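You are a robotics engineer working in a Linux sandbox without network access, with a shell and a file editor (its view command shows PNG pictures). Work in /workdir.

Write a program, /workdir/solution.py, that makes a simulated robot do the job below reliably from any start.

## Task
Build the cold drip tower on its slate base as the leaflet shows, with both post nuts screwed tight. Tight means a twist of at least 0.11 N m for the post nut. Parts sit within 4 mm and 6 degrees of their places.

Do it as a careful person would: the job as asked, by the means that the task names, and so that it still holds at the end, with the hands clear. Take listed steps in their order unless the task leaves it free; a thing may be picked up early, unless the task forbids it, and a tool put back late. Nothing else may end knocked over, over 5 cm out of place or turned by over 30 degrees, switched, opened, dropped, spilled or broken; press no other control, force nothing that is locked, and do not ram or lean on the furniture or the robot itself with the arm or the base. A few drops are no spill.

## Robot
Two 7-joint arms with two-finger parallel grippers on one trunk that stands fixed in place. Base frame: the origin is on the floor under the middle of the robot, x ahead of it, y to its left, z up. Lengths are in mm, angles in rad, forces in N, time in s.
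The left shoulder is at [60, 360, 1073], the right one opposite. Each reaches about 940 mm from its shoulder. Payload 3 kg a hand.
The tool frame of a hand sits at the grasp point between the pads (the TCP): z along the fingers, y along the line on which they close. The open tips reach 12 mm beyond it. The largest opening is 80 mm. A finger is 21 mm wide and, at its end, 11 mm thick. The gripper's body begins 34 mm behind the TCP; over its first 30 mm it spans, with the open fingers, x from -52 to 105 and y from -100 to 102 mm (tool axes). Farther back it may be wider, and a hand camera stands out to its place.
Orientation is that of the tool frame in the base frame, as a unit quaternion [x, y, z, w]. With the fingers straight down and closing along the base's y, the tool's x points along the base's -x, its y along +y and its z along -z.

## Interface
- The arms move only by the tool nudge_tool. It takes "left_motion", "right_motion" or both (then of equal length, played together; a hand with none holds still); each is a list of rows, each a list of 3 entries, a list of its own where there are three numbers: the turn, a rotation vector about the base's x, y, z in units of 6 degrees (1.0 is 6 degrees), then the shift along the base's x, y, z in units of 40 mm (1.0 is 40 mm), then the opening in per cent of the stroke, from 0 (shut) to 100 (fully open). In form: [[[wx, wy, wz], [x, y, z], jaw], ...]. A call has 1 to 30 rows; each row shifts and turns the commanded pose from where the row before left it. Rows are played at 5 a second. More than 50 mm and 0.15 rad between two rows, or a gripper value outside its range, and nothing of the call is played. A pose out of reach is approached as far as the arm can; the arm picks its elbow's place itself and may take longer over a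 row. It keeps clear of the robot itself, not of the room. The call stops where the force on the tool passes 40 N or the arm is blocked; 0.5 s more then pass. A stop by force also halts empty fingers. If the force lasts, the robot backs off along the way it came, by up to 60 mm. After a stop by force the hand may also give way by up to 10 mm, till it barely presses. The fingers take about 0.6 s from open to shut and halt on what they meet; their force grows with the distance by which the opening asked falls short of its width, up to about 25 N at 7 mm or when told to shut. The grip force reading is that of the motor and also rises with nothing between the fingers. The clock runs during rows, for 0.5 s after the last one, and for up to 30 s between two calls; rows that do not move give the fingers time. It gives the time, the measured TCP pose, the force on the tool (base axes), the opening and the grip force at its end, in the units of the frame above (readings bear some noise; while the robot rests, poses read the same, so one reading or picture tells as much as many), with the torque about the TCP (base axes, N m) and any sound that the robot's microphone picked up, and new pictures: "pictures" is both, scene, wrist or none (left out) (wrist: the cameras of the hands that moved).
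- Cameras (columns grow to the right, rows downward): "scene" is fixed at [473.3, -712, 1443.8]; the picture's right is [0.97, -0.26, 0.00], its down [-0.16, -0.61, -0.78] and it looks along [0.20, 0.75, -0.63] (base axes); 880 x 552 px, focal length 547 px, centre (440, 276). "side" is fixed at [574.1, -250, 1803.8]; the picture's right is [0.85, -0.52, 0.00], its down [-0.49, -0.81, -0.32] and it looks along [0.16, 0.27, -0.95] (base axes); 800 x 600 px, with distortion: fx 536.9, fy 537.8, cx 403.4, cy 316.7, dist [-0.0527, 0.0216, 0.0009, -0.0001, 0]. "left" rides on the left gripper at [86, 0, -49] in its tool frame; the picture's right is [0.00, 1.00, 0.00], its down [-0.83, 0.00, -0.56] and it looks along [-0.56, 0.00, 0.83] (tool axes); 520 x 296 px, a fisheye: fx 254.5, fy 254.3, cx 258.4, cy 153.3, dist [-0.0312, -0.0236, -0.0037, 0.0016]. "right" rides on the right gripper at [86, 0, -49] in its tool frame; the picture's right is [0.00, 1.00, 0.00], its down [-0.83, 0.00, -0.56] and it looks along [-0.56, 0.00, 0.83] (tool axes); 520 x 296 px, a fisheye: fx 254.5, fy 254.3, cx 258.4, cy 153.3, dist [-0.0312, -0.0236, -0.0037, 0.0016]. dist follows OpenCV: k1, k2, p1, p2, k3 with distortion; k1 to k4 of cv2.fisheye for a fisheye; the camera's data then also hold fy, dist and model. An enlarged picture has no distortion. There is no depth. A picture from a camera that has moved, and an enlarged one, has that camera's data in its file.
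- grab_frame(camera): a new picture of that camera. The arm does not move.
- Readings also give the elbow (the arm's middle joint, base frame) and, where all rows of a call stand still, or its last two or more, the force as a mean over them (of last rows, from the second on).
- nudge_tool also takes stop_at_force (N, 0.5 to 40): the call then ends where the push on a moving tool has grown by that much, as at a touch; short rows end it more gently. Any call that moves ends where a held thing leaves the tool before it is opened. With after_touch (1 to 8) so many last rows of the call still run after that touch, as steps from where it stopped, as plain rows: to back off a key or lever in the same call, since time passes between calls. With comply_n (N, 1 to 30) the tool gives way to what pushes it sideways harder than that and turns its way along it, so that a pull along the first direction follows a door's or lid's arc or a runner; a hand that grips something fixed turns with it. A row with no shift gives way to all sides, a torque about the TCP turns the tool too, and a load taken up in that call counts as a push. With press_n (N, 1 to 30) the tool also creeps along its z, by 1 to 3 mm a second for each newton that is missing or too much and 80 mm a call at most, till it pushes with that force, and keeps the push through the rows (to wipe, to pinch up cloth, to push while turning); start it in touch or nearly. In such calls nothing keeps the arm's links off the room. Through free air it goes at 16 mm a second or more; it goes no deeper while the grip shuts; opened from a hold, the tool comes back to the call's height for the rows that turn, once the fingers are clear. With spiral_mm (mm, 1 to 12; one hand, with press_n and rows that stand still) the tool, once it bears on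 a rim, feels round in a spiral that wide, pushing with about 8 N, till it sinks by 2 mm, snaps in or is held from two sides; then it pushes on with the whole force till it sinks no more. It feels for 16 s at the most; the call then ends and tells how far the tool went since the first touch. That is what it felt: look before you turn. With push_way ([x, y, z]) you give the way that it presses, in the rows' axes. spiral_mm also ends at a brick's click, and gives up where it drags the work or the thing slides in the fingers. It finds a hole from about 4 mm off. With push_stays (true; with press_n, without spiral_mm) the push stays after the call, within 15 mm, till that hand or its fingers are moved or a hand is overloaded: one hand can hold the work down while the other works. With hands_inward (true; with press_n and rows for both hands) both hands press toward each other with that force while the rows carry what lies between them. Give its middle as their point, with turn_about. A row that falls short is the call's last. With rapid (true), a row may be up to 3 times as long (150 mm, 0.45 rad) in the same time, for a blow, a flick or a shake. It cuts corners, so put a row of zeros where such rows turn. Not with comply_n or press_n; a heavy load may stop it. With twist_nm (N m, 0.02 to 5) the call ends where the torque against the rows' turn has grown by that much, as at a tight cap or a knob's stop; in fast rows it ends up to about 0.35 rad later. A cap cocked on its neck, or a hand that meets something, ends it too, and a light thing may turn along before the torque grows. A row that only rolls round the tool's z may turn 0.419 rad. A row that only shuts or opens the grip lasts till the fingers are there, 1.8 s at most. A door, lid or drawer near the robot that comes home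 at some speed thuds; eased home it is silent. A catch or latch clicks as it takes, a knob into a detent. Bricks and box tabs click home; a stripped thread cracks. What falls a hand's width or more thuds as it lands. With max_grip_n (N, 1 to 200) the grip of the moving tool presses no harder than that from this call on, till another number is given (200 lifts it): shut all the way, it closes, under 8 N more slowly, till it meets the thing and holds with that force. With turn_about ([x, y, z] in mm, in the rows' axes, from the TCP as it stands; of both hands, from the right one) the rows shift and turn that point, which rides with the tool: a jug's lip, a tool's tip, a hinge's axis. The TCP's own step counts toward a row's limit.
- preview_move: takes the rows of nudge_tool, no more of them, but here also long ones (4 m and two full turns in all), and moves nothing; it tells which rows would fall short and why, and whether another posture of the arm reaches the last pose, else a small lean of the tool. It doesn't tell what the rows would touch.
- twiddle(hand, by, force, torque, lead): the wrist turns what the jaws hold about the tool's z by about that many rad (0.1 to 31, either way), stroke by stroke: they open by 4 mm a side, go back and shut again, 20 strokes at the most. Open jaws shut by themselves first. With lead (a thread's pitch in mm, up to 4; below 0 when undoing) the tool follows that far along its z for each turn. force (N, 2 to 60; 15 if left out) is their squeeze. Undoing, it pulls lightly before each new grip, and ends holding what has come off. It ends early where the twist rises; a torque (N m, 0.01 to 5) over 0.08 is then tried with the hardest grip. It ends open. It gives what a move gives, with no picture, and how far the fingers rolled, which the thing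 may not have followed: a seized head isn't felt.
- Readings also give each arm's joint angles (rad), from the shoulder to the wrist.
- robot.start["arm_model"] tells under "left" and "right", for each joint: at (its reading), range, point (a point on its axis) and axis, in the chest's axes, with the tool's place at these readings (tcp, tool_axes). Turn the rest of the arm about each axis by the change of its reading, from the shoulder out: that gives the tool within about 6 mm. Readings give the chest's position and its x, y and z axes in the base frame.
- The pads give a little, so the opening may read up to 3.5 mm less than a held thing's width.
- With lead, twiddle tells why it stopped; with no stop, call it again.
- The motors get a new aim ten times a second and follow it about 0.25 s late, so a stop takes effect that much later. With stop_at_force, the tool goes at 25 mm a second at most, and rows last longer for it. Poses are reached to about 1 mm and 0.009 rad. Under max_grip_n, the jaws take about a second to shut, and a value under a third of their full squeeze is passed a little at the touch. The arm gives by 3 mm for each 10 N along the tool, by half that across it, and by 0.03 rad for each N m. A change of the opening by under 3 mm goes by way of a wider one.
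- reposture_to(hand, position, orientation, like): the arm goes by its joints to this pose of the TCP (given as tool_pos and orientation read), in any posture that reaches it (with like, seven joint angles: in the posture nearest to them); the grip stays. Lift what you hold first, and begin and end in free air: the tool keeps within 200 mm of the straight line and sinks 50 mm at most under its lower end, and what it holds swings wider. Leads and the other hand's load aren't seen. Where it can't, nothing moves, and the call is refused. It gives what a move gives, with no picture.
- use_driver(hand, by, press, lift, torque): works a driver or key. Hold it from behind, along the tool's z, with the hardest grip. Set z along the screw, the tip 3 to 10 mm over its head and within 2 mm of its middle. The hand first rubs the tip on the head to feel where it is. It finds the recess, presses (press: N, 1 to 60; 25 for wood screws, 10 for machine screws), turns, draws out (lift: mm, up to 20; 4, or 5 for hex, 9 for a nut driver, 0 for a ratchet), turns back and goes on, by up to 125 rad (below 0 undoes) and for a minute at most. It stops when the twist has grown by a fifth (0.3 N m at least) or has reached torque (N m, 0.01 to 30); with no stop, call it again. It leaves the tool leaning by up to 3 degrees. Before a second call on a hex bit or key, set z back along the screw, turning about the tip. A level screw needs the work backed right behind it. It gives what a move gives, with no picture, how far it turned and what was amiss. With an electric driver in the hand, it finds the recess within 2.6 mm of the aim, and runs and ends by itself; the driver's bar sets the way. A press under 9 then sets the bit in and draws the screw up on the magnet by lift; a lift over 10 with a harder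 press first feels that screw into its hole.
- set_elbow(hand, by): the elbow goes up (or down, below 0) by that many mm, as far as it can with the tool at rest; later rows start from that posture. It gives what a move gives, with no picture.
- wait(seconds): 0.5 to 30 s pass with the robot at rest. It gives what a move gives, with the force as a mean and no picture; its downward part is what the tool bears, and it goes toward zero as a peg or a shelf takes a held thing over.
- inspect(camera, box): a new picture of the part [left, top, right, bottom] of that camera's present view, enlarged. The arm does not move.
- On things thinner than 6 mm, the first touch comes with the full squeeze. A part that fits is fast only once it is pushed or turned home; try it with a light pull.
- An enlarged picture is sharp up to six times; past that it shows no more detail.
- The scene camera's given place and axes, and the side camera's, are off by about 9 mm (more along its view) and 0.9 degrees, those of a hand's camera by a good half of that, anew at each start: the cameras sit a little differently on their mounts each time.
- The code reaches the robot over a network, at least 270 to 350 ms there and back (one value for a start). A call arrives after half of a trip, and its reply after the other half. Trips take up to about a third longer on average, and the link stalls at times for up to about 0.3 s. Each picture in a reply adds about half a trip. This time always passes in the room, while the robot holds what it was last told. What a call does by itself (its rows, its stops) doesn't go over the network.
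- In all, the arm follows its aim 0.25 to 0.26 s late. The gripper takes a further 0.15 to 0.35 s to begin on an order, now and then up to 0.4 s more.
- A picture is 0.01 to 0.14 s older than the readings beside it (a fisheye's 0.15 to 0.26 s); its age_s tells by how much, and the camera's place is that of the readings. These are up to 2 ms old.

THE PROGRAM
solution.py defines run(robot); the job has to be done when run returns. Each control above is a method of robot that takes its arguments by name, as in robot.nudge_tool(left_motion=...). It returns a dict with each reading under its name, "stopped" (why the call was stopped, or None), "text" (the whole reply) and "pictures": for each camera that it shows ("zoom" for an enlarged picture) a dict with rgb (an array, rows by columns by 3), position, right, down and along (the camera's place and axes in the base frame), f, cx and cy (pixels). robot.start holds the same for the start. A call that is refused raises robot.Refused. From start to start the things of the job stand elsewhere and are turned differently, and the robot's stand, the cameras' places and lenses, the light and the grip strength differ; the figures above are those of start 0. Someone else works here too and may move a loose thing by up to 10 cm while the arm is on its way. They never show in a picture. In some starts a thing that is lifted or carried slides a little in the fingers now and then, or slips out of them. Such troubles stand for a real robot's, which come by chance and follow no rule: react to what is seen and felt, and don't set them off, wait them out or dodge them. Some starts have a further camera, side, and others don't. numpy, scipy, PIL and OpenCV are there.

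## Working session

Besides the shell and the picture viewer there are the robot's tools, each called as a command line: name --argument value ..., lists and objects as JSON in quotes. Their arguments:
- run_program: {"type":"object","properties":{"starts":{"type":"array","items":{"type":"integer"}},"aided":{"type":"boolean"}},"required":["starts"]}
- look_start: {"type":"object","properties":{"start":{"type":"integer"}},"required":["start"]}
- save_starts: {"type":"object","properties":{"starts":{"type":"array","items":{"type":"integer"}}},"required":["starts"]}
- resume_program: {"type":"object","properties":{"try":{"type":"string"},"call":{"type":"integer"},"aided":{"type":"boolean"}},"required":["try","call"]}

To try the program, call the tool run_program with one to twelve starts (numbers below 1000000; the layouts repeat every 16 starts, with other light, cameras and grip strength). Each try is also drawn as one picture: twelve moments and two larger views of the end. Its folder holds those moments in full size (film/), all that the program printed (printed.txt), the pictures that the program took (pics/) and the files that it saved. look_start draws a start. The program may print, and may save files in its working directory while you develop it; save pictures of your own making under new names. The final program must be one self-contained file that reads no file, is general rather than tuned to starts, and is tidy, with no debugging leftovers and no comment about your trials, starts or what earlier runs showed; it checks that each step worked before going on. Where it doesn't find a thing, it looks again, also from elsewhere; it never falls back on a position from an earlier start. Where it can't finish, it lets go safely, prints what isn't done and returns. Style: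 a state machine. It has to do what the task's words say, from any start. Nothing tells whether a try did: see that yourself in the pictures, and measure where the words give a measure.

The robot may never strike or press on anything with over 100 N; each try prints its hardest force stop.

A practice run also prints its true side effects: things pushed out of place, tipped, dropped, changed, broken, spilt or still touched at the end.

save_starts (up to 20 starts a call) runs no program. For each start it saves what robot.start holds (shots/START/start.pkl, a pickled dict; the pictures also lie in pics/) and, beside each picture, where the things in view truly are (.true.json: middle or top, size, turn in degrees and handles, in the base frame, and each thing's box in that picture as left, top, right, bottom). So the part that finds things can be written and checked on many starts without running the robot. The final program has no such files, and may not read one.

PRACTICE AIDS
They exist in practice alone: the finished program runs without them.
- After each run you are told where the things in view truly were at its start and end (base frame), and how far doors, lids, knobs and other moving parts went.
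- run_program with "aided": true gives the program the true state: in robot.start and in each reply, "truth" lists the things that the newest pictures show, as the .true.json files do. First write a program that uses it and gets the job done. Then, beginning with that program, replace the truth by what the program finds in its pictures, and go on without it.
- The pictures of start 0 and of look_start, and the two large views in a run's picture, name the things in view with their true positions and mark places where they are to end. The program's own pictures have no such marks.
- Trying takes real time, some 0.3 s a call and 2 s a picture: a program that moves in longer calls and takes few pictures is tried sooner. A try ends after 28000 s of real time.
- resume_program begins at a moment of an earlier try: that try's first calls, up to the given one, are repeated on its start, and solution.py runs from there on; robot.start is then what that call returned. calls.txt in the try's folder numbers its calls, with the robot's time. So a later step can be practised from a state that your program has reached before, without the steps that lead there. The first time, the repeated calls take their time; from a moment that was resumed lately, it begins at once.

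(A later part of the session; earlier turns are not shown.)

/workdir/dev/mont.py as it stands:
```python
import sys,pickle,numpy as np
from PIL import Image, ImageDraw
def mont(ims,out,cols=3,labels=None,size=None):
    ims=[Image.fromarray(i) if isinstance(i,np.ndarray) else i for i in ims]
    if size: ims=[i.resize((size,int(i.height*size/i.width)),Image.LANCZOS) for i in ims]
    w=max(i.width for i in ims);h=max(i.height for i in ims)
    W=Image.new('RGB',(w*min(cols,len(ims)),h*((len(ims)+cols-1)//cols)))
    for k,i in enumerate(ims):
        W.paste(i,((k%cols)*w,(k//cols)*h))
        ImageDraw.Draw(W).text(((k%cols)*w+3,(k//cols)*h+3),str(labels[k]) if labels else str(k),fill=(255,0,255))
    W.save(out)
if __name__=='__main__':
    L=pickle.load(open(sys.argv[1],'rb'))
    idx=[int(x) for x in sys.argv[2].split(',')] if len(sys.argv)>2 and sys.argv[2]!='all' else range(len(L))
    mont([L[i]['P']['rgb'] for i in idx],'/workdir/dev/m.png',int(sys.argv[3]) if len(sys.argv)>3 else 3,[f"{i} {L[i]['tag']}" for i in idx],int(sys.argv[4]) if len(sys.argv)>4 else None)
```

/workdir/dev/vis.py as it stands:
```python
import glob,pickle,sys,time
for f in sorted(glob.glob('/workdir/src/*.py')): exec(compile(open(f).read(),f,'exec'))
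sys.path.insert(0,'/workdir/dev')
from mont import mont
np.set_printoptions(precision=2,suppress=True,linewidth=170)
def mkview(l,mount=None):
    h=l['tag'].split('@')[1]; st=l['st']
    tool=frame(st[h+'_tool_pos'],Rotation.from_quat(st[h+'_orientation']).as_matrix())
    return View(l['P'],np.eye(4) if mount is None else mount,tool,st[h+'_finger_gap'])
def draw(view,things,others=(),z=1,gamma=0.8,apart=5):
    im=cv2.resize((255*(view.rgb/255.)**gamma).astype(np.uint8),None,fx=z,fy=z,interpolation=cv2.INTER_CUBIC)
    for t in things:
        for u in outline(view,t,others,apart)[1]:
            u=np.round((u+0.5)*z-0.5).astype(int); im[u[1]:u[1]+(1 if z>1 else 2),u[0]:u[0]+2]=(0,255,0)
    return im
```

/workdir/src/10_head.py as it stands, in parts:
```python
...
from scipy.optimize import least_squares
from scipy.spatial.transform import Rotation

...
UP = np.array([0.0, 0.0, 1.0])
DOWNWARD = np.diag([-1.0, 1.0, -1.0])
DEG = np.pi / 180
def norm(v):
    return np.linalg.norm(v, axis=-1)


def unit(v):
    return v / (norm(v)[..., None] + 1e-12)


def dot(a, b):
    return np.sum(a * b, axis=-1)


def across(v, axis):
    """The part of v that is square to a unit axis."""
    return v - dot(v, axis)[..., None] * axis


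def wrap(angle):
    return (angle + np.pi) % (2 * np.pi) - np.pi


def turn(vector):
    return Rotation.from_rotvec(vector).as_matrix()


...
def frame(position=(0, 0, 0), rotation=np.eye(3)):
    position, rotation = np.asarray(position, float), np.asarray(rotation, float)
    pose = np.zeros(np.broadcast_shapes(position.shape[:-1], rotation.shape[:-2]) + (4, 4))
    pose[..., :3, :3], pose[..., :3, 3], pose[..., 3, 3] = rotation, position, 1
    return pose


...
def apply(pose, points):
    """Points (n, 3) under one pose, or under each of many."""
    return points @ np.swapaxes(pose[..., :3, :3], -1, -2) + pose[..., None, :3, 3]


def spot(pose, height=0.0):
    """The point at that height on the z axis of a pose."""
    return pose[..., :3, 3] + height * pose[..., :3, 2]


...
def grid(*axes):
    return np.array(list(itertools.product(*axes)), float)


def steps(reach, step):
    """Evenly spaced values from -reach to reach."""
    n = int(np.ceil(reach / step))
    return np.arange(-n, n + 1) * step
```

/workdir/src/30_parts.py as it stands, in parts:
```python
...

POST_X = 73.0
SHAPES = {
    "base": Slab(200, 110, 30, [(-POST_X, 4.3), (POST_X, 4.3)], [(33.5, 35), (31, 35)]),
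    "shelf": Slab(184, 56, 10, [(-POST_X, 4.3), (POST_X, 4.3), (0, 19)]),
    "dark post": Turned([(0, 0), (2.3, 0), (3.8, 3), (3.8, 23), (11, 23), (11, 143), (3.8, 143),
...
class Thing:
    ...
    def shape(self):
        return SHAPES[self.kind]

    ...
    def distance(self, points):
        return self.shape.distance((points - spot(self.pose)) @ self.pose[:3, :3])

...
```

```bash
cd /workdir; paste <(cut -c1-80 runs/008_start3/printed.txt) <(cut -c1-60 runs/008_start19/printed.txt) | head -80; python3 - <<'EOF'
import pickle
s=pickle.load(open('shots/0/start.pkl','rb'))
print(s.keys()); print(s['arm_model']['right']); print(s['text'][:1500])
EOF
```

```text
r go [ 600. -100. 1050.] err [-2.5  0.8  1.9] [-0.23  0.11  0.  ] F [-0.2, -0.1,	r go [ 600. -100. 1050.] err [-0.2 -0.9 -3.1] [-0.23  0.   -
wait [-2.5  0.5  1.9]	wait [ 0.  -1.2 -2.9]
r go [ 600.  -50. 1050.] err [-2.3 -1.4  0.1] [-0.11  0.    0.  ] F [0.0, -0.1, 	r go [ 600.  -50. 1050.] err [-1.5  0.3 -1.2] [-0.11  0.    
corr [ 2.3  1.4 -0.1] 1 pos-cmd [-0.8 -0.3  0.5] [0.0, 1.0, 0.0, 0.0] 6.4	corr [ 1.5 -0.3  1.2] 1 pos-cmd [-1.9  0.3 -1. ] [0.0, 1.0, 
      off [1.5 1.1 0.4]	      off [-0.4  0.   0.2]
corr [-1.5 -1.1 -0.4] 1 pos-cmd [-1.9  0.   0.7] [0.0, 1.0, 0.0, 0.0] 7.4	corr [ 0.4  0.  -0.2] 1 pos-cmd [-1.1 -0.6 -0.6] [0.0, 1.0, 
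      off [-1.1  0.3  0.2]	      off [ 0.8 -0.9  0.4]
corr [ 1.1 -0.3 -0.2] 1 pos-cmd [-0.9 -0.7 -0.2] [0.0, 1.0, 0.0, 0.0] 8.4	corr [-0.8  0.9 -0.4] 1 pos-cmd [-0.5 -0.4 -0.2] [0.0, 1.0, 
      off [ 1.  -0.7 -0.9]	      off [0.6 0.2 0.4]
corr [-1.   0.7  0.9] 1 pos-cmd [-0.2 -0.2  0.6] [0.0, 1.0, 0.0, 0.0] 9.4	corr [-0.6 -0.2 -0.4] 1 pos-cmd [ 0.1 -0.3  0.1] [0.0, 1.0, 
      off [0.7 0.5 0.8]	      off [0.6 0.1 0.3]
r go [ 600.   50. 1050.] err [ 1.  -2.6 -1.7] [ 0.92  0.   -0.11] F [0.1, -8.8, 	r go [ 600.   50. 1050.] err [ 1.4 -0.7 -0.2] [-0.23  0.   -
corr [-1.   2.6  1.7] 1 pos-cmd [ 2.  -3.6 -1.1] [0.001, 1.0, 0.01, -0.001] 12.3	corr [-1.4  0.7  0.2] 1 pos-cmd [ 0.2 -0.7 -0.7] [0.0, 1.0, 
      off [ 1.  -1.   0.6]	      off [-1.2  0.  -0.5]
corr [-1.   1.  -0.6] 1 pos-cmd [ 2.5 -4.4 -0.3] [0.003, 1.0, 0.01, -0.002] 13.3	corr [1.2 0.  0.5] 1 pos-cmd [ 0.3 -0.5 -1.3] [0.0, 1.0, 0.0
      off [ 0.5 -0.8  0.8]	      off [ 0.1  0.2 -0.6]
corr [-0.5  0.8 -0.8] 1 pos-cmd [ 3.3 -4.  -0.2] [0.003, 1.0, 0.011, -0.002] 14.	corr [-0.1 -0.2  0.6] 1 pos-cmd [ 0.3 -0.3 -0.5] [0.0, 1.0, 
      off [0.8 0.4 0.1]	      off [0.  0.2 0.8]
corr [-0.8 -0.4 -0.1] 1 pos-cmd [ 3.  -3.4 -0.6] [0.004, 1.0, 0.013, -0.003] 15.	corr [ 0.  -0.2 -0.8] 1 pos-cmd [ 0.3 -0.1  0.1] [0.0, 1.0, 
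      off [-0.3  0.6 -0.4]	      off [0.  0.2 0.6]
r go [ 600.  -50. 1050.] err [-0.6  0.1  1.6] [0.23 0.   0.  ] F [0.3, -0.2, 0.2	r go [ 600.  -50. 1050.] err [-1.5 -2.   1.6] [ 0.23 -0.11  
corr [ 0.6 -0.1 -1.6] 1 pos-cmd [-1.2  0.   1.4] [0.0, 1.0, 0.0, 0.0] 17.8	corr [ 1.5  2.  -1.6] 1 pos-cmd [-1.  -1.1  0.9] [0.0, 1.0, 
      off [-0.6 -0.1 -0.2]	      off [ 0.5  0.9 -0.7]
corr [0.6 0.1 0.2] 1 pos-cmd [-0.8  0.1  1.4] [0.0, 1.0, 0.0, 0.0] 18.8	corr [-0.5 -0.9  0.7] 1 pos-cmd [-0.5 -0.3  0.2] [0.0, 1.0, 
      off [0.4 0.1 0. ]	      off [ 0.5  0.8 -0.7]
corr [-0.4 -0.1  0. ] 1 pos-cmd [-0.6  0.2  0.2] [0.0, 1.0, 0.0, 0.0] 19.8	corr [-0.5 -0.8  0.7] 1 pos-cmd [-0.7 -0.7 -0.2] [0.0, 1.0, 
      off [ 0.2  0.1 -1.2]	      off [-0.2 -0.4 -0.4]
corr [-0.2 -0.1  1.2] 1 pos-cmd [-0.3  0.1  0.1] [0.0, 1.0, 0.0, 0.0] 20.8	corr [0.2 0.4 0.4] 1 pos-cmd [-1.  -0.9  0.2] [0.0, 1.0, 0.0
      off [ 0.3 -0.1 -0.1]	      off [-0.3 -0.2  0.4]
2mm [ 0.  0. -2.] 1 pos-cmd [0.7 0.2 0.8] [0.0, 1.0, 0.0, 0.0] 21.8	2mm [ 0.  0. -2.] 1 pos-cmd [ 0.1 -0.6  0.2] [0.0, 1.0, 0.0,
2mm [ 0.  0. -2.] 1 pos-cmd [0.5 0.3 0.6] [0.0, 1.0, 0.0, 0.0] 22.9	2mm [ 0.  0. -2.] 1 pos-cmd [-0.1 -0.6 -0.2] [0.0, 1.0, 0.0,
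2mm [ 0.  0. -2.] 1 pos-cmd [0.6 0.  1.1] [0.0, 1.0, 0.0, 0.0] 23.9	2mm [ 0.  0. -2.] 1 pos-cmd [ 1.   0.5 -0.1] [0.0, 1.0, 0.0,
2mm [ 0.  0. -2.] 1 pos-cmd [ 0.  -0.1  0.4] [0.0, 1.0, 0.0, 0.0] 24.9	2mm [ 0.  0. -2.] 1 pos-cmd [-0.1 -0.8 -0.2] [0.0, 1.0, 0.0,
2mm [ 0.  0. -2.] 1 pos-cmd [ 0.  -0.1  0.4] [0.0, 1.0, 0.0, 0.0] 25.9	2mm [ 0.  0. -2.] 1 pos-cmd [ 0.2 -0.6 -0.1] [0.0, 1.0, 0.0,
2mm [ 0.  0. -2.] 1 pos-cmd [-0.3  0.9  0.4] [0.0, 1.0, 0.0, 0.0] 26.9	2mm [ 0.  0. -2.] 1 pos-cmd [ 1.1 -0.6 -0.1] [0.0, 1.0, 0.0,
2mm [ 0.  0. -2.] 1 pos-cmd [ 0.4 -0.1  0.2] [0.0, 1.0, 0.0, 0.0] 27.9	2mm [ 0.  0. -2.] 1 pos-cmd [ 1.2 -0.5  0.5] [0.0, 1.0, 0.0,
2mm [ 0.  0. -2.] 1 pos-cmd [0.1 0.1 0.5] [0.0, 1.0, 0.0, 0.0] 29.0	2mm [ 0.  0. -2.] 1 pos-cmd [ 1.2 -0.5  0.3] [0.0, 1.0, 0.0,
5mm [ 0.  0. -5.] 1 pos-cmd [1.  0.1 1.6] [0.0, 1.0, 0.0, 0.0] 30.1	5mm [ 0.  0. -5.] 1 pos-cmd [ 0.2 -1.6 -0.4] [0.0, 1.0, 0.0,
5mm [ 0.  0. -5.] 1 pos-cmd [1.1 0.1 0.7] [0.0, 1.0, 0.0, 0.0] 31.1	5mm [ 0.  0. -5.] 1 pos-cmd [ 0.1 -0.4 -0.6] [0.0, 1.0, 0.0,
5mm [ 0.  0. -5.] 1 pos-cmd [1.  0.2 1.2] [0.0, 1.0, 0.0, 0.0] 32.1	5mm [ 0.  0. -5.] 1 pos-cmd [ 0.2 -0.6 -0.3] [0.0, 1.0, 0.0,
5mm [ 0.  0. -5.] 1 pos-cmd [1.  0.2 0.6] [0.0, 1.0, 0.0, 0.0] 33.2	5mm [ 0.  0. -5.] 1 pos-cmd [-0.4  0.3 -0.2] [0.0, 1.0, 0.0,
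5mm [ 0.  0. -5.] 1 pos-cmd [0.9 0.1 0.9] [0.0, 1.0, 0.0, 0.0] 34.2	5mm [ 0.  0. -5.] 1 pos-cmd [-0.1 -0.6 -0.6] [0.0, 1.0, 0.0,
5mm [ 0.  0. -5.] 1 pos-cmd [1.  1.3 1. ] [0.0, 1.0, 0.0, 0.0] 35.2	5mm [ 0.  0. -5.] 1 pos-cmd [-0.4  0.6 -0.3] [0.0, 1.0, 0.0,
10mm slow [ 0.  0. 10.] 5 pos-cmd [ 0.7 -0.1 -0.2] [0.0, 1.0, 0.0, 0.0] 37.0	10mm slow [ 0.  0. 10.] 5 pos-cmd [ 0.6  0.1 -0.6] [0.0, 1.0
10mm slow [ 0.  0. 10.] 5 pos-cmd [ 0.5 -0.1 -0.9] [0.0, 1.0, 0.0, 0.0] 38.8	10mm slow [ 0.  0. 10.] 5 pos-cmd [ 0.3  0.1 -0.4] [0.0, 1.0
10mm slow [ 0.  0. 10.] 5 pos-cmd [1.  0.  0.8] [0.0, 1.0, 0.0, 0.0] 40.6	10mm slow [ 0.  0. 10.] 5 pos-cmd [-0.4  0.3  0.7] [0.0, 1.0
10mm slow [ 0.  0. 10.] 5 pos-cmd [0.7 0.  0.3] [0.0, 1.0, 0.0, 0.0] 42.4	10mm slow [ 0.  0. 10.] 5 pos-cmd [ 0.2 -1.2 -0.9] [0.0, 1.0
10mm slow [ 0.  0. 10.] 5 pos-cmd [ 0.2  0.7 -0.8] [0.0, 1.0, 0.0, 0.0] 44.2	10mm slow [ 0.  0. 10.] 5 pos-cmd [-0.1  0.  -1.3] [0.0, 1.0
10mm fast [  0.   0. -10.] 1 pos-cmd [ 0.1  0.7 -0.1] [0.0, 1.0, 0.0, 0.0] 45.2	10mm fast [  0.   0. -10.] 1 pos-cmd [-0.8  0.  -0.5] [0.0, 
10mm fast [  0.   0. -10.] 1 pos-cmd [-0.2  0.9  0.9] [0.0, 1.0, 0.0, 0.001] 46.	10mm fast [  0.   0. -10.] 1 pos-cmd [ 0.1 -0.9 -0.7] [0.0, 
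10mm fast [  0.   0. -10.] 1 pos-cmd [-0.2  0.2  1.3] [0.0, 1.0, 0.0, 0.0] 47.3	10mm fast [  0.   0. -10.] 1 pos-cmd [-0.1 -0.6 -0.6] [0.0, 
10mm fast [  0.   0. -10.] 1 pos-cmd [-0.5 -1.1  1.1] [0.0, 1.0, 0.0, 0.0] 48.3	10mm fast [  0.   0. -10.] 1 pos-cmd [ 0.  -0.1 -0.9] [0.0, 
10mm fast [  0.   0. -10.] 1 pos-cmd [-0.2 -1.   0.2] [0.0, 1.0, 0.0, 0.0] 49.3	10mm fast [  0.   0. -10.] 1 pos-cmd [-1.8  1.1 -1.7] [0.0, 
20mm slow [ 0.  0. 20.] 10 pos-cmd [ 0.8  0.2 -0.2] [0.0, 1.0, 0.0, 0.0] 52.1	20mm slow [ 0.  0. 20.] 10 pos-cmd [0.3 0.1 0.8] [0.0, 1.0, 
20mm slow [  0.   0. -20.] 10 pos-cmd [-1.1 -0.4  0.2] [-0.001, 1.0, 0.0, 0.0] 5	20mm slow [  0.   0. -20.] 10 pos-cmd [-1.   0.5 -0. ] [0.0,
20mm slow [ 0.  0. 20.] 10 pos-cmd [ 1.8 -0.3  0.4] [0.0, 1.0, 0.0, 0.0] 57.7	20mm slow [ 0.  0. 20.] 10 pos-cmd [0.2 0.7 0.2] [0.0, 1.0, 
20mm slow [  0.   0. -20.] 10 pos-cmd [ 0.5 -0.2 -0.6] [0.0, 1.0, 0.0, 0.0] 60.5	20mm slow [  0.   0. -20.] 10 pos-cmd [-0.5 -0.6 -0.8] [0.0,
20mm slow [ 0.  0. 20.] 10 pos-cmd [-0.2 -0.9  0.2] [0.0, 1.0, 0.0, 0.0] 63.4	20mm slow [ 0.  0. 20.] 10 pos-cmd [-0.2  0.6 -0.3] [0.0, 1.
20mm guarded [  0.   0. -20.] 4 pos-cmd [ 0.9 -0.8  0.1] [0.0, 1.0, 0.0, 0.0] 65	20mm guarded [  0.   0. -20.] 4 pos-cmd [ 0.1  0.1 -0.2] [0.
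20mm guarded [ 0.  0. 20.] 4 pos-cmd [0.2 0.6 0.2] [0.0, 1.0, 0.0, 0.0] 66.6	20mm guarded [ 0.  0. 20.] 4 pos-cmd [-0.2  0.  -0.5] [0.0, 
20mm guarded [  0.   0. -20.] 4 pos-cmd [ 0.6  0.4 -0.4] [0.0, 1.0, 0.0, 0.0] 68	20mm guarded [  0.   0. -20.] 4 pos-cmd [-0.2 -0.6 -0.7] [0.
20mm guarded [ 0.  0. 20.] 4 pos-cmd [-0.1  1.1  0.2] [0.0, 1.0, 0.0, 0.0] 69.8	20mm guarded [ 0.  0. 20.] 4 pos-cmd [0.1 0.1 0.3] [0.0, 1.0
20mm guarded [  0.   0. -20.] 4 pos-cmd [-0.3  0.  -0.4] [0.0, 1.0, 0.0, 0.0] 71	20mm guarded [  0.   0. -20.] 4 pos-cmd [ 0.2  0.3 -0.3] [0.
40mm fast [ 0.  0. 40.] 1 pos-cmd [ 0.8 -0.6 -2.1] [0.0, 1.0, 0.0, 0.0] 72.5	40mm fast [ 0.  0. 40.] 1 pos-cmd [ 1.7  0.1 -0.9] [0.0, 1.0
40mm fast [  0.   0. -40.] 1 pos-cmd [-0.2 -1.1 -2.6] [0.0, 1.0, 0.0, 0.0] 73.6	40mm fast [  0.   0. -40.] 1 pos-cmd [0.2 0.3 0.4] [0.0, 1.0
40mm fast [ 0.  0. 40.] 1 pos-cmd [ 1.1 -1.7 -2.1] [0.0, 1.0, 0.0, 0.0] 74.7	40mm fast [ 0.  0. 40.] 1 pos-cmd [ 0.8  1.2 -0.5] [0.0, 1.0
40mm fast [  0.   0. -40.] 1 pos-cmd [ 2.1 -0.4 -0.3] [0.0, 1.0, 0.0, 0.0] 75.8	40mm fast [  0.   0. -40.] 1 pos-cmd [ 0.9  0.6 -0.1] [0.0, 
dict_keys(['stopped', 'text', 'clock', 'left_tool_pos', 'left_orientation', 'left_wrist_force', 'left_moment', 'left_finger_gap', 'left_grip_force', 'left_joint angles', 'left_elbow', 'right_tool_pos', 'right_orientation', 'right_wrist_force', 'right_moment', 'right_finger_gap', 'right_grip_force', 'right_joint angles', 'right_elbow', 'chest position', 'chest axes', 'pictures', 'arm_model'])
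{'at': [0.19042, -0.28833, 0.16301, 2.39494, 0.05376, 1.03219, 0.3194], 'range': [[-2.86234, 2.86234], [-1.72788, 1.72788], [-2.86234, 2.86234], [0.10472, 3.03687], [-2.86234, 2.86234], [-0.57596, 3.12414], [-3.64774, 2.07694]], 'point': [[60.0, -360.0, 0.0], [60.0, -360.0, 0.0], [-28.2, -377.0, 303.0], [45.8, -349.1, 326.1], [397.5, -228.1, 199.8], [397.5, -228.1, 199.8], [481.1, -200.5, 92.8]], 'axis': [[0.0, 0.0, 1.0], [-0.1893, 0.9819, 0.0], [-0.2793, -0.0538, 0.9587], [-0.3396, 0.9394, -0.0462], [0.815, 0.2694, -0.5131], [-0.3139, 0.9495, 0.0], [-0.0001, -0.0001, -1.0]], 'slides': [False, False, False, False, False, False, False], 'tcp': [481.1, -200.5, -7.2], 'tool_axes': [[-1.0, 0.0001, 0.0001], [0.0001, 1.0, -0.0001], [-0.0001, -0.0001, -1.0]]}
clock: 0.0
left_tool_pos: [626.7, 272.6, 1019.4]
left_orientation: [0.0, 1.0, 0.0, 0.0]
left_wrist_force: [0.3, 0.3, 0.8]
left_moment: [0.02, -0.02, 0.0]
left_finger_gap: 80.3
left_grip_force: 0.0
left_joint angles: [0.084, 0.129, 0.072, 2.044, -0.01, 0.969, 0.161]
left_elbow: [181.9, 345.0, 1375.2]
right_tool_pos: [480.9, -200.3, 1065.9]
right_orientation: [0.0, 1.0, 0.0, 0.0]
right_wrist_force: [0.2, 0.5, -0.3]
right_moment: [-0.01, -0.02, -0.01]
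right_finger_gap: 80.2
right_grip_force: 0.1
right_joint angles: [0.19, -0.288, 0.162, 2.395, 0.054, 1.031, 0.319]
right_elbow: [45.1, -350.7, 1398.8]
chest position: [-0.0, -0.0, 1073.0]
chest axes: [[1.0, 0.0, 0.0], [0.0, 1.0, 0.0], [0.0, 0.0, 1.0]]
```

```bash
cd /workdir; df -h . | tail -1; du -sh runs/*; ls runs/007_start3 runs/007_start3/pics | head -40; head -12 runs/007_start3/calls.txt | cut -c1-200; cat runs/007_start3/pics/$(ls runs/007_start3/pics | grep zoom.json | head -1); python3 - <<'EOF'
import json,glob
import numpy as np
for s in range(16):
    T={}
    for f in glob.glob(f'/workdir/shots/{s}/pics/*.true.json'):
        d=json.load(open(f)); d=d.get('things',d) if isinstance(d,dict) else d
        for t in d: T[(t['name'],tuple(t['centre']))]=t
    print(s,len(T),' '.join(f"{n.split()[-1][:4]}({c[0]:.0f},{c[1]:.0f})" for n,c in sorted(T) if n.split()[-1] not in('post','shelf','needle')))
EOF
```

```text
/dev/vda        252G  1.7G   80G   2% /
17M	runs/002_start0
13M	runs/003_start10
15M	runs/004_start0
29M	runs/005_start0
56M	runs/006_start0
48M	runs/007_start3
6.6M	runs/008_start19
6.6M	runs/008_start3
runs/007_start3:
calls.txt
film
film.png
log.pkl
pics
printed.txt
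solution.py

runs/007_start3/pics:
000_left.json
000_left.png
000_right.json
000_right.png
000_scene.json
000_scene.png
000_side.json
000_side.png
009_zoom.json
009_zoom.png
011_zoom.json
011_zoom.png
013_zoom.json
013_zoom.png
028_zoom.json
028_zoom.png
030_zoom.json
030_zoom.png
033_zoom.json
033_zoom.png
047_zoom.json
047_zoom.png
049_zoom.json
049_zoom.png
051_zoom.json
051_zoom.png
066_zoom.json
066_zoom.png
068_zoom.json
068_zoom.png
1 2.0 s nudge_tool
2 3.4 s nudge_tool
3 5.1 s nudge_tool
4 6.3 s nudge_tool
5 8.6 s nudge_tool
6 10.4 s nudge_tool
7 10.7 s inspect
8 12.7 s nudge_tool
9 13.0 s inspect
10 14.9 s nudge_tool
11 15.2 s inspect
12 17.6 s nudge_tool
{"position": [492.2, 361.6, 1030.2], "right": [0.0001, 1.0, 0.0006], "down": [0.8277, -0.0005, 0.5612], "along": [0.5612, 0.0004, -0.8277], "f": 408.0, "cx": 262.3, "cy": 109.4, "age_s": 0.232}0 16 cara(588,195) tank(710,-155) glas(580,347) funn(541,32) bask(689,366) spre(665,-293) nut(870,404) nut(890,-345) lid(571,-304)
1 16 cara(539,173) tank(710,-105) glas(546,35) funn(597,363) bask(908,322) spre(686,-265) nut(619,-264) nut(716,286) lid(542,-208)
2 16 cara(611,124) tank(554,-124) glas(910,-87) funn(561,269) bask(720,198) spre(606,-366) nut(534,-222) nut(653,336) lid(701,-292)
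3 16 cara(635,187) tank(897,-307) glas(710,175) funn(574,362) bask(674,275) spre(746,-234) nut(537,-163) nut(668,375) lid(564,-45)
4 16 cara(554,60) tank(574,-293) glas(636,172) funn(565,304) bask(831,402) spre(680,-274) nut(699,239) nut(703,-354) lid(558,-170)
5 16 cara(630,178) tank(742,-249) glas(909,272) funn(749,197) bask(539,-53) spre(669,-385) nut(608,268) nut(831,-418) lid(591,-212)
6 16 cara(582,282) tank(753,-245) glas(800,184) funn(572,165) bask(682,112) spre(542,-381) nut(877,213) nut(910,-347) lid(543,-238)
7 16 cara(726,261) tank(563,-88) glas(710,175) funn(588,306) bask(903,116) spre(912,-285) nut(605,409) nut(632,-147) lid(570,-293)
8 16 cara(564,-168) tank(912,-411) glas(710,25) funn(731,105) bask(669,189) spre(809,-408) nut(561,-428) nut(878,132) lid(673,-390)
9 16 cara(572,315) tank(710,-205) glas(710,125) funn(683,289) bask(559,-8) spre(661,-403) nut(815,243) nut(857,-285) lid(565,-360)
10 16 cara(555,32) tank(710,-205) glas(617,116) funn(713,183) bask(842,225) spre(884,-416) nut(756,-31) nut(915,-254) lid(570,-396)
11 16 cara(605,65) tank(632,-463) glas(914,109) funn(611,180) bask(539,138) spre(556,-38) nut(548,-141) nut(849,305) lid(541,-311)
12 16 cara(685,321) tank(562,86) glas(888,375) funn(567,216) bask(591,402) spre(736,-148) nut(757,298) nut(898,-292) lid(539,-57)
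13 16 cara(552,77) tank(564,-390) glas(912,329) funn(648,328) bask(546,204) spre(683,-298) nut(759,-63) nut(885,125) lid(598,-219)
14 16 cara(590,173) tank(599,-155) glas(914,63) funn(544,56) bask(667,198) spre(908,-248) nut(764,-173) nut(893,309) lid(566,-291)
15 16 cara(561,5) tank(710,-257) glas(710,125) funn(550,142) bask(885,220) spre(911,-332) nut(622,-347) nut(648,351) lid(631,-227)
```

```bash
cd /workdir; python3 - <<'EOF'
import re
p='src/30_parts.py'; s=open(p).read()
s=s.replace('POST_X = 73.0','POST_X = 74.0').replace('[(-POST_X, 4.3), (POST_X, 4.3)], [(33.5, 35), (31, 35)]','[(-POST_X, 4.5), (POST_X, 4.5)], [(33.5, 36.2), (31.3, 36.2)]').replace('[(-POST_X, 4.3), (POST_X, 4.3), (0, 19)]','[(-POST_X, 4.5), (POST_X, 4.5), (0, 19)]')
open(p,'w').write(s)
p='src/10_head.py'; s=open(p).read()
s=s.replace('from scipy.spatial.transform','from scipy.sparse.csgraph import dijkstra\nfrom scipy.spatial.transform')
s=s.replace('''def turn(vector):
    return Rotation.from_rotvec(vector).as_matrix()''','''def turn(vector):
    vector = np.asarray(vector, float)
    return Rotation.from_rotvec(vector.reshape(-1, 3)).as_matrix().reshape(vector.shape + (3,))''')
open(p,'w').write(s)
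EOF
cat > src/50_room.py <<'EOF'


# ----------------------------------------------------------------------------- room and routes

TABLE_HEIGHT = 748.0
AMPLE = 40.0
TRAVEL_GAP = 22.0
STATE_SCALE = np.array([1, 1, 1, 200, 200, 200.0])


def tool_poses(states):
    """Poses of a hand from its states: x, y, z, yaw, roll and tilt (camera upward is above 0)."""
    rotation = Rotation.from_euler("ZXY", states[..., 3:].reshape(-1, 3)).as_matrix() @ DOWNWARD
    return frame(states[..., :3], rotation.reshape(states.shape[:-1] + (3, 3)))


def hand_balls(gap):
    """Spheres (x, y, z, radius) that fill a hand in its tool frame; the finger tips come first."""
    fingers = [[x, s * (gap / 2 + out), z, r] for xs, out, z, r in
               (((-4, 4), 6, 5.5, 6.5), ((-4, 4), 6.5, -4, 6.5), ((0,), 10, -15, 10.5), ((0,), 13, -28, 13))
               for x in xs for s in (-1, 1)]
    return np.vstack([
        fingers, grid([0], steps(84, 14), [-57], [20.5]), grid([0], steps(72, 24), [-84, -100], [31]),
        grid([-41], [-7, 7], [-59, -77], [13]), [[90, 0, -70, 24], [65, 0, -83, 13], [45, 0, -91, 13]],
        grid([0], [0], [-140, -175, -207, -242], [49]), grid([0], [-68, -36, 36, 68], [-140], [34])])


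class Limb:
    """The build of one arm: what it reaches, and where its links then are."""

    UPPER, FORE, WRIST, HAND, DROP = 326.6, 392.8, 88.0, 207.0, 12.1 * DEG
    ROLL_MIDDLE, ROLL_RANGE = -0.785, 2.86

    def __init__(self, shoulder):
        self.shoulder = shoulder
        self.side = np.sign(shoulder[1])

    def state(self, poses):
        """The states of tool poses, with the yaw counted the way that the wrist can wind."""
        angles = Rotation.from_matrix(poses[..., :3, :3].reshape(-1, 3, 3) @ DOWNWARD).as_euler("ZXY")
        angles, out = angles.reshape(poses.shape[:-2] + (3,)), spot(poses) - self.shoulder
        middle = np.arctan2(out[..., 1], out[..., 0]) + self.side * self.ROLL_MIDDLE
        angles[..., 0] = middle + wrap(angles[..., 0] - middle)
        return np.concatenate([spot(poses), angles], axis=-1)

    def posture(self, poses):
        """For each tool pose: the leeway of the joints (about mm), and spheres along the forearm."""
        axis, hub = poses[:, :3, 2], spot(poses, -self.HAND)
        back = unit(across(self.shoulder + 300 * UP - hub, axis))
        for _ in range(5):
            wrist = hub + self.WRIST * back
            span, way = norm(wrist - self.shoulder), unit(wrist - self.shoulder)
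            up = unit(across(UP, way))
            along = np.minimum((span ** 2 + self.UPPER ** 2 - self.FORE ** 2) / (2 * span), self.UPPER)
            elbow = self.shoulder + along[:, None] * way
            elbow += np.sqrt(np.maximum(self.UPPER ** 2 - along ** 2, 0))[:, None] * up
            line = unit(wrist - elbow)
            top = unit(across(up, line))
            forearm = line * np.cos(self.DROP) - top * np.sin(self.DROP)
            back = -unit(across(forearm, axis))
        bend = np.arccos(np.clip(dot(forearm, axis), -1, 1))
        twist = np.arccos(np.clip(-dot(unit(across(axis, forearm)), unit(across(top, forearm))), -1, 1))
        roll = np.arctan2(dot(np.cross(back, poses[:, :3, 0]), axis), dot(back, poses[:, :3, 0]))
        leeway = np.min([self.UPPER + self.FORE - 2 - span, span - 300, 200 * (bend - 0.25),
                         200 * (2.0 - twist), 200 * (2.6 - bend),
                         200 * (self.ROLL_RANGE - 0.12 - np.abs(wrap(-self.side * roll - self.ROLL_MIDDLE)))],
                        axis=0)
        inward = -self.side * unit(np.cross(forearm, axis))
        centres = [wrist - s * forearm + k * inward for s, k in
                   ((0, 0), (55, 0), (110, 0), (165, 0), (220, 0), (280, 0), (0, 78), (55, 78), (110, 70))]
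        return leeway, np.stack(centres + [(hub + wrist) / 2], axis=1)


class Room:
    """The table with its things, the leaflet behind them and the wall shelf above."""

    def __init__(self):
        self.things = []
        self.base = None

    @property
    def floor(self):
        return TABLE_HEIGHT if self.base is None else spot(self.base.pose)[2]

    def without(self, *things):
        return [thing for thing in self.things if thing not in things]

    def walls(self, points):
        if self.base is None:
            return np.full(points.shape[:-1], AMPLE * 10)
        out, up = points[..., 0] - spot(self.base.pose)[0], points[..., 2] - self.floor
        before, below = 150 - out, 515 - up
        shelf = np.hypot(np.maximum(before, 0), np.maximum(below, 0)) + np.minimum(np.maximum(before, below), 0)
        return np.minimum(shelf, 0.93 * (290 + 0.4 * up - out))

    def gaps(self, centres, radii, things):
        """The gap between each of many spheres and the nearest of some things, up to AMPLE."""
        least, radii = np.full(centres.shape[:-1], AMPLE), np.broadcast_to(radii, centres.shape[:-1])
        low = (centres - radii[..., None]).reshape(-1, 3).min(axis=0)
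        high = (centres + radii[..., None]).reshape(-1, 3).max(axis=0)
        for thing in things:
            middle, reach = thing.middle, np.hypot(thing.shape.radius, thing.shape.height / 2) + AMPLE
            if np.all((middle > low - reach) & (middle < high + reach)):
                apart = centres - middle
                near = np.einsum("...i,...i", apart, apart) < (radii + reach) ** 2
                least[near] = np.minimum(least[near], thing.distance(centres[near]) - radii[near])
        return least

    def clearance(self, limb, poses, gap, things, load=None):
        """For each tool pose, the least gap of arm, hand and load, and the leeway of the joints."""
        leeway, links = limb.posture(poses)
        clear, some = np.full(len(poses), -AMPLE), leeway > 0
        if some.any():
            balls = hand_balls(gap) if load is None else np.vstack([hand_balls(gap), load])
            centres = np.concatenate([apply(poses[some], balls[:, :3]), links[some]], axis=1)
            radii = np.concatenate([balls[:, 3], np.full(links.shape[1], 62.0)])
            over_floor = centres[..., 2] - radii - self.floor
            over_floor[:, :12] = np.where(over_floor[:, :12] > 0.5, AMPLE, -1)
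            other_arm = limb.side * centres[..., 1] + 330 - radii
            clear[some] = np.min([self.gaps(centres, radii, things), self.walls(centres) - radii,
                                  over_floor, other_arm], axis=(0, 2))
        return clear, leeway

    def route(self, limb, start, goal, gap, things, load=None):
        """States that lead from start to goal clear of everything, by preference high up; or None."""
        end_gaps, end_leeway = self.clearance(limb, tool_poses(np.array([start, goal])), gap, things, load)
        if end_leeway[1] <= 0 or end_gaps[1] < 0:
            return None

        def free(states):
            clear, leeway = self.clearance(limb, tool_poses(states), gap, things, load)
            away = norm((states[:, None] - [start, goal]) * STATE_SCALE)
            wanted = np.minimum(TRAVEL_GAP, (end_gaps - 1.5 + 0.12 * away).min(axis=1))
            return ((clear >= wanted) & (leeway > 0)) | (away[:, 0] < 12)

        for count in (60, 300, 900):
            nodes = self._waypoints(limb, start, goal, count)
            nodes = np.vstack([start, goal, nodes[free(nodes)][:count // 5 + 30]])
            apart = nodes[:, None] - nodes
            low = np.clip((self.floor + 210 - nodes[:, 2]) / 120, 0, 1)
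            cost = norm(apart * STATE_SCALE) + 1.5 * norm(apart[..., :2]) * (low[:, None] + low) + 50
            known = set()
            for _ in range(count * 2):
                total, before = dijkstra(cost, indices=0, return_predecessors=True)
                if np.isinf(total[1]):
                    break
                chain = [1]
                while chain[0]:
                    chain.insert(0, before[chain[0]])
                for a, b in zip(chain, chain[1:]):
                    if (a, b) not in known:
                        samples = int(norm(apart[a, b] * STATE_SCALE) / 9) + 2
                        if not free(np.linspace(nodes[a], nodes[b], samples)).all():
                            cost[a, b] = cost[b, a] = 0
                            break
                        known.add((a, b))
                else:
                    return nodes[chain]
        return None

    def _waypoints(self, limb, start, goal, count):
        ends = np.array([start, goal])
        heights = [start[2], goal[2]] + list(self.floor + np.array([170, 215, 280, 350, 420]))
        plain = [[*place[:2], z, *way[3:]] for z in heights for place in ends for way in ends]
        chance = np.random.default_rng(count)
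        mixed = start + (goal - start) * np.clip(chance.uniform(-0.4, 1.4, (count, 6)), 0, 1)
        mixed[:, :3] += chance.uniform([-170, -130, -20], [30, 130, 240], (count, 3))
        mixed[:, 3] += chance.normal(0, 0.5, count) * (np.arange(count) % 3 == 0)
        return np.vstack([plain, mixed])
EOF
cat > dev/t_fk.py <<'EOF'
exec(open('dev/vis.py').read())
for f,s in(('005_start0',0),('007_start3',3),('006_start0',0)):
    seen=set()
    for l in pickle.load(open(f'runs/{f}/log.pkl','rb')):
        for h,sg in(('left',1),('right',-1)):
            q=np.array(l['st'][h+'_joint angles']); key=tuple(np.round(q,0))
            if key in seen: continue
            seen.add(key); st=l['st']
            T=frame(st[h+'_tool_pos'],Rotation.from_quat(st[h+'_orientation']).as_matrix())
            L=Limb(np.array([60,360.*sg,1073])); lee,links=L.posture(T[None]); S=L.state(T)
            assert np.allclose(tool_poses(S),T,atol=1e-6)
            print(h[0],S[:3],np.degrees(S[3:]).round(),q[3:],'lee %.0f'%lee[0],'rollLee %.0f'%(200*(2.74-abs(q[6]+.785*(-sg)))),'r5lee %.0f'%(200*(q[5]-.25)))
EOF
python3 dev/t_fk.py; python3 -c "
import pickle
print(pickle.load(open('/workdir/shots/0/start.pkl','rb'))['arm_model']['left']['range'])"
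```

```text
l [ 549.2  450.1 1049.3] [-0.  0.  0.] [ 2.27 -0.01  0.99 -0.17] lee 149 rollLee 357 r5lee 149
r [680.4  10.7 942.3] [0. 0. 0.] [ 1.42 -0.15  1.06  0.62] lee 78 rollLee 267 r5lee 161
r [678.7   8.6 941.9] [60. -0.  0.] [ 1.43 -0.28  1.06 -0.36] lee 81 rollLee 463 r5lee 163
r [680.5  10.8 942.2] [-60.   0.  -0.] [ 1.43 -0.02  1.04  1.59] lee 73 rollLee 72 r5lee 158
r [ 641.9    9.6 1035.8] [0. 0. 0.] [ 1.51 -0.1   1.17  0.62] lee 93 rollLee 267 r5lee 184
r [680.9   9.7 941.7] [90. -0.  0.] [ 1.42 -0.3   1.07 -0.87] lee 78 rollLee 531 r5lee 165
r [715.4   9.1 934.5] [30.  4. 13.] [ 0.44 -0.13  1.72 -0.  ] lee -2 rollLee 392 r5lee 295
r [588.6   9.  947.7] [  0.  -0. -25.] [ 2.08 -0.5   0.43  1.05] lee 40 rollLee 180 r5lee 36
l [578.4 362.1 980.1] [-0.  0.  0.] [ 2.29  0.    0.83 -0.  ] lee 116 rollLee 390 r5lee 116
r [ 479.3 -397.4 1049.8] [-0.  0.  0.] [ 2.51 -0.06  0.99 -0.04] lee 80 rollLee 399 r5lee 149
l [ 597.5  297.1 1103.6] [-0. 53.  0.] [ 1.9  -0.85  1.59  0.63] lee 175 rollLee 517 r5lee 268
l [672.5 271.5 981.3] [-54.   5.  -1.] [ 1.97 -0.12  0.82 -0.72] lee 114 rollLee 247 r5lee 115
l [709.6 173.6 979.7] [30.  0. -0.] [1.65 0.01 1.02 0.8 ] lee 119 rollLee 546 r5lee 155
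l [ 534.2 -164.6  979.9] [-50.  -0.   0.] [ 1.47 -0.25  1.11  0.1 ] lee 88 rollLee 411 r5lee 172
l [418.5 645.7 903.7] [-0.  0.  0.] [ 2.53  0.01  0.58 -0.68] lee 66 rollLee 255 r5lee 66
r [ 750.  -232.1  980.6] [-90.  -0.  -0.] [1.51 0.04 1.08 1.73] lee 40 rollLee 45 r5lee 166
r [ 598.3   97.5 1100.3] [ 0. 46.  0.] [1.8  0.75 0.72 0.11] lee 113 rollLee 369 r5lee 93
r [ 598.1   50.8 1049.3] [ 90.  -0. -20.] [ 1.78  0.07  0.85 -1.01] lee 129 rollLee 504 r5lee 121
r [ 598.7   51.4 1048.6] [180. -20.   0.] [ 1.78 -0.12  0.85 -2.46] lee 128 rollLee 214 r5lee 120
r [ 597.9    0.1 1098.8] [ -0. -62.  -0.] [ 0.63 -0.95  2.29  0.57] lee 1 rollLee 277 r5lee 407
r [ 597.6   50.1 1099. ] [ 0. 85.  0.] [ 1.97  1.54  0.9  -0.73] lee 45 rollLee 538 r5lee 130
r [ 596.6 -329.8 1050.2] [ -0.  -0. -55.] [ 2.37  2.37  0.12 -1.98] lee -105 rollLee 308 r5lee -27
r [ 597.3 -328.9 1299.4] [ -0.   0. -55.] [ 2.3   0.92  0.49 -0.57] lee 10 rollLee 506 r5lee 48
l [ 549.3  450.1 1047.9] [0. 0. 0.] [ 2.27 -0.01  0.99 -0.17] lee 148 rollLee 356 r5lee 148
r [ 800.4 -318.5 1027.5] [-0. -0. -0.] [1.2  0.03 1.26 0.05] lee 46 rollLee 382 r5lee 202
r [ 561.  -200.1 1130.4] [ -0. -31.  -0.] [ 1.88 -0.48  1.5   0.58] lee 169 rollLee 274 r5lee 251
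r [ 560.6 -199.6 1130.1] [ -1. -56.  -1.] [ 1.78 -0.78  1.79  0.7 ] lee 147 rollLee 252 r5lee 308
r [ 744.1 -314.8  953.5] [-0. -0.  0.] [ 1.62 -0.02  0.99  0.08] lee 113 rollLee 375 r5lee 148
r [ 559.8 -201.  1130.1] [  0. -31.   0.] [ 1.88 -0.48  1.51  0.59] lee 169 rollLee 274 r5lee 252
r [ 560.5 -200.  1130.1] [  0. -56.   0.] [ 1.78 -0.79  1.81  0.7 ] lee 146 rollLee 251 r5lee 312
r [ 558.9 -201.9 1128. ] [ -0. -32.   0.] [ 1.88 -0.51  1.53  0.61] lee 170 rollLee 268 r5lee 255
r [ 664.6 -293.7  859. ] [90. -1.  0.] [ 2.01 -0.27  0.66 -1.27] lee 78 rollLee 450 r5lee 82
r [ 559.3 -197.7 1128.4] [  0. -30.  -0.] [ 1.89 -0.48  1.49  0.6 ] lee 172 rollLee 271 r5lee 249
l [542.4  32.2 851.8] [0. 0. 0.] [ 2.09 -0.19  0.62  0.73] lee 73 rollLee 537 r5lee 75
l [ 561.   -79.2 1130.7] [ -0. -51.  -0.] [ 1.94  1.02  0.77 -0.06] lee 113 rollLee 378 r5lee 103
l [ 560.5  -79.  1130.5] [ -0. -51.   0.] [ 1.94  1.    0.77 -0.05] lee 115 rollLee 381 r5lee 103
l [ 561.2  -78.4 1131.3] [ -0. -26.   0.] [1.78 0.32 0.92 0.49] lee 140 rollLee 490 r5lee 133
[[-2.86234, 2.86234], [-1.72788, 1.72788], [-2.86234, 2.86234], [0.10472, 3.03687], [-2.86234, 2.86234], [-0.57596, 3.12414], [-3.64774, 2.07694]]
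```

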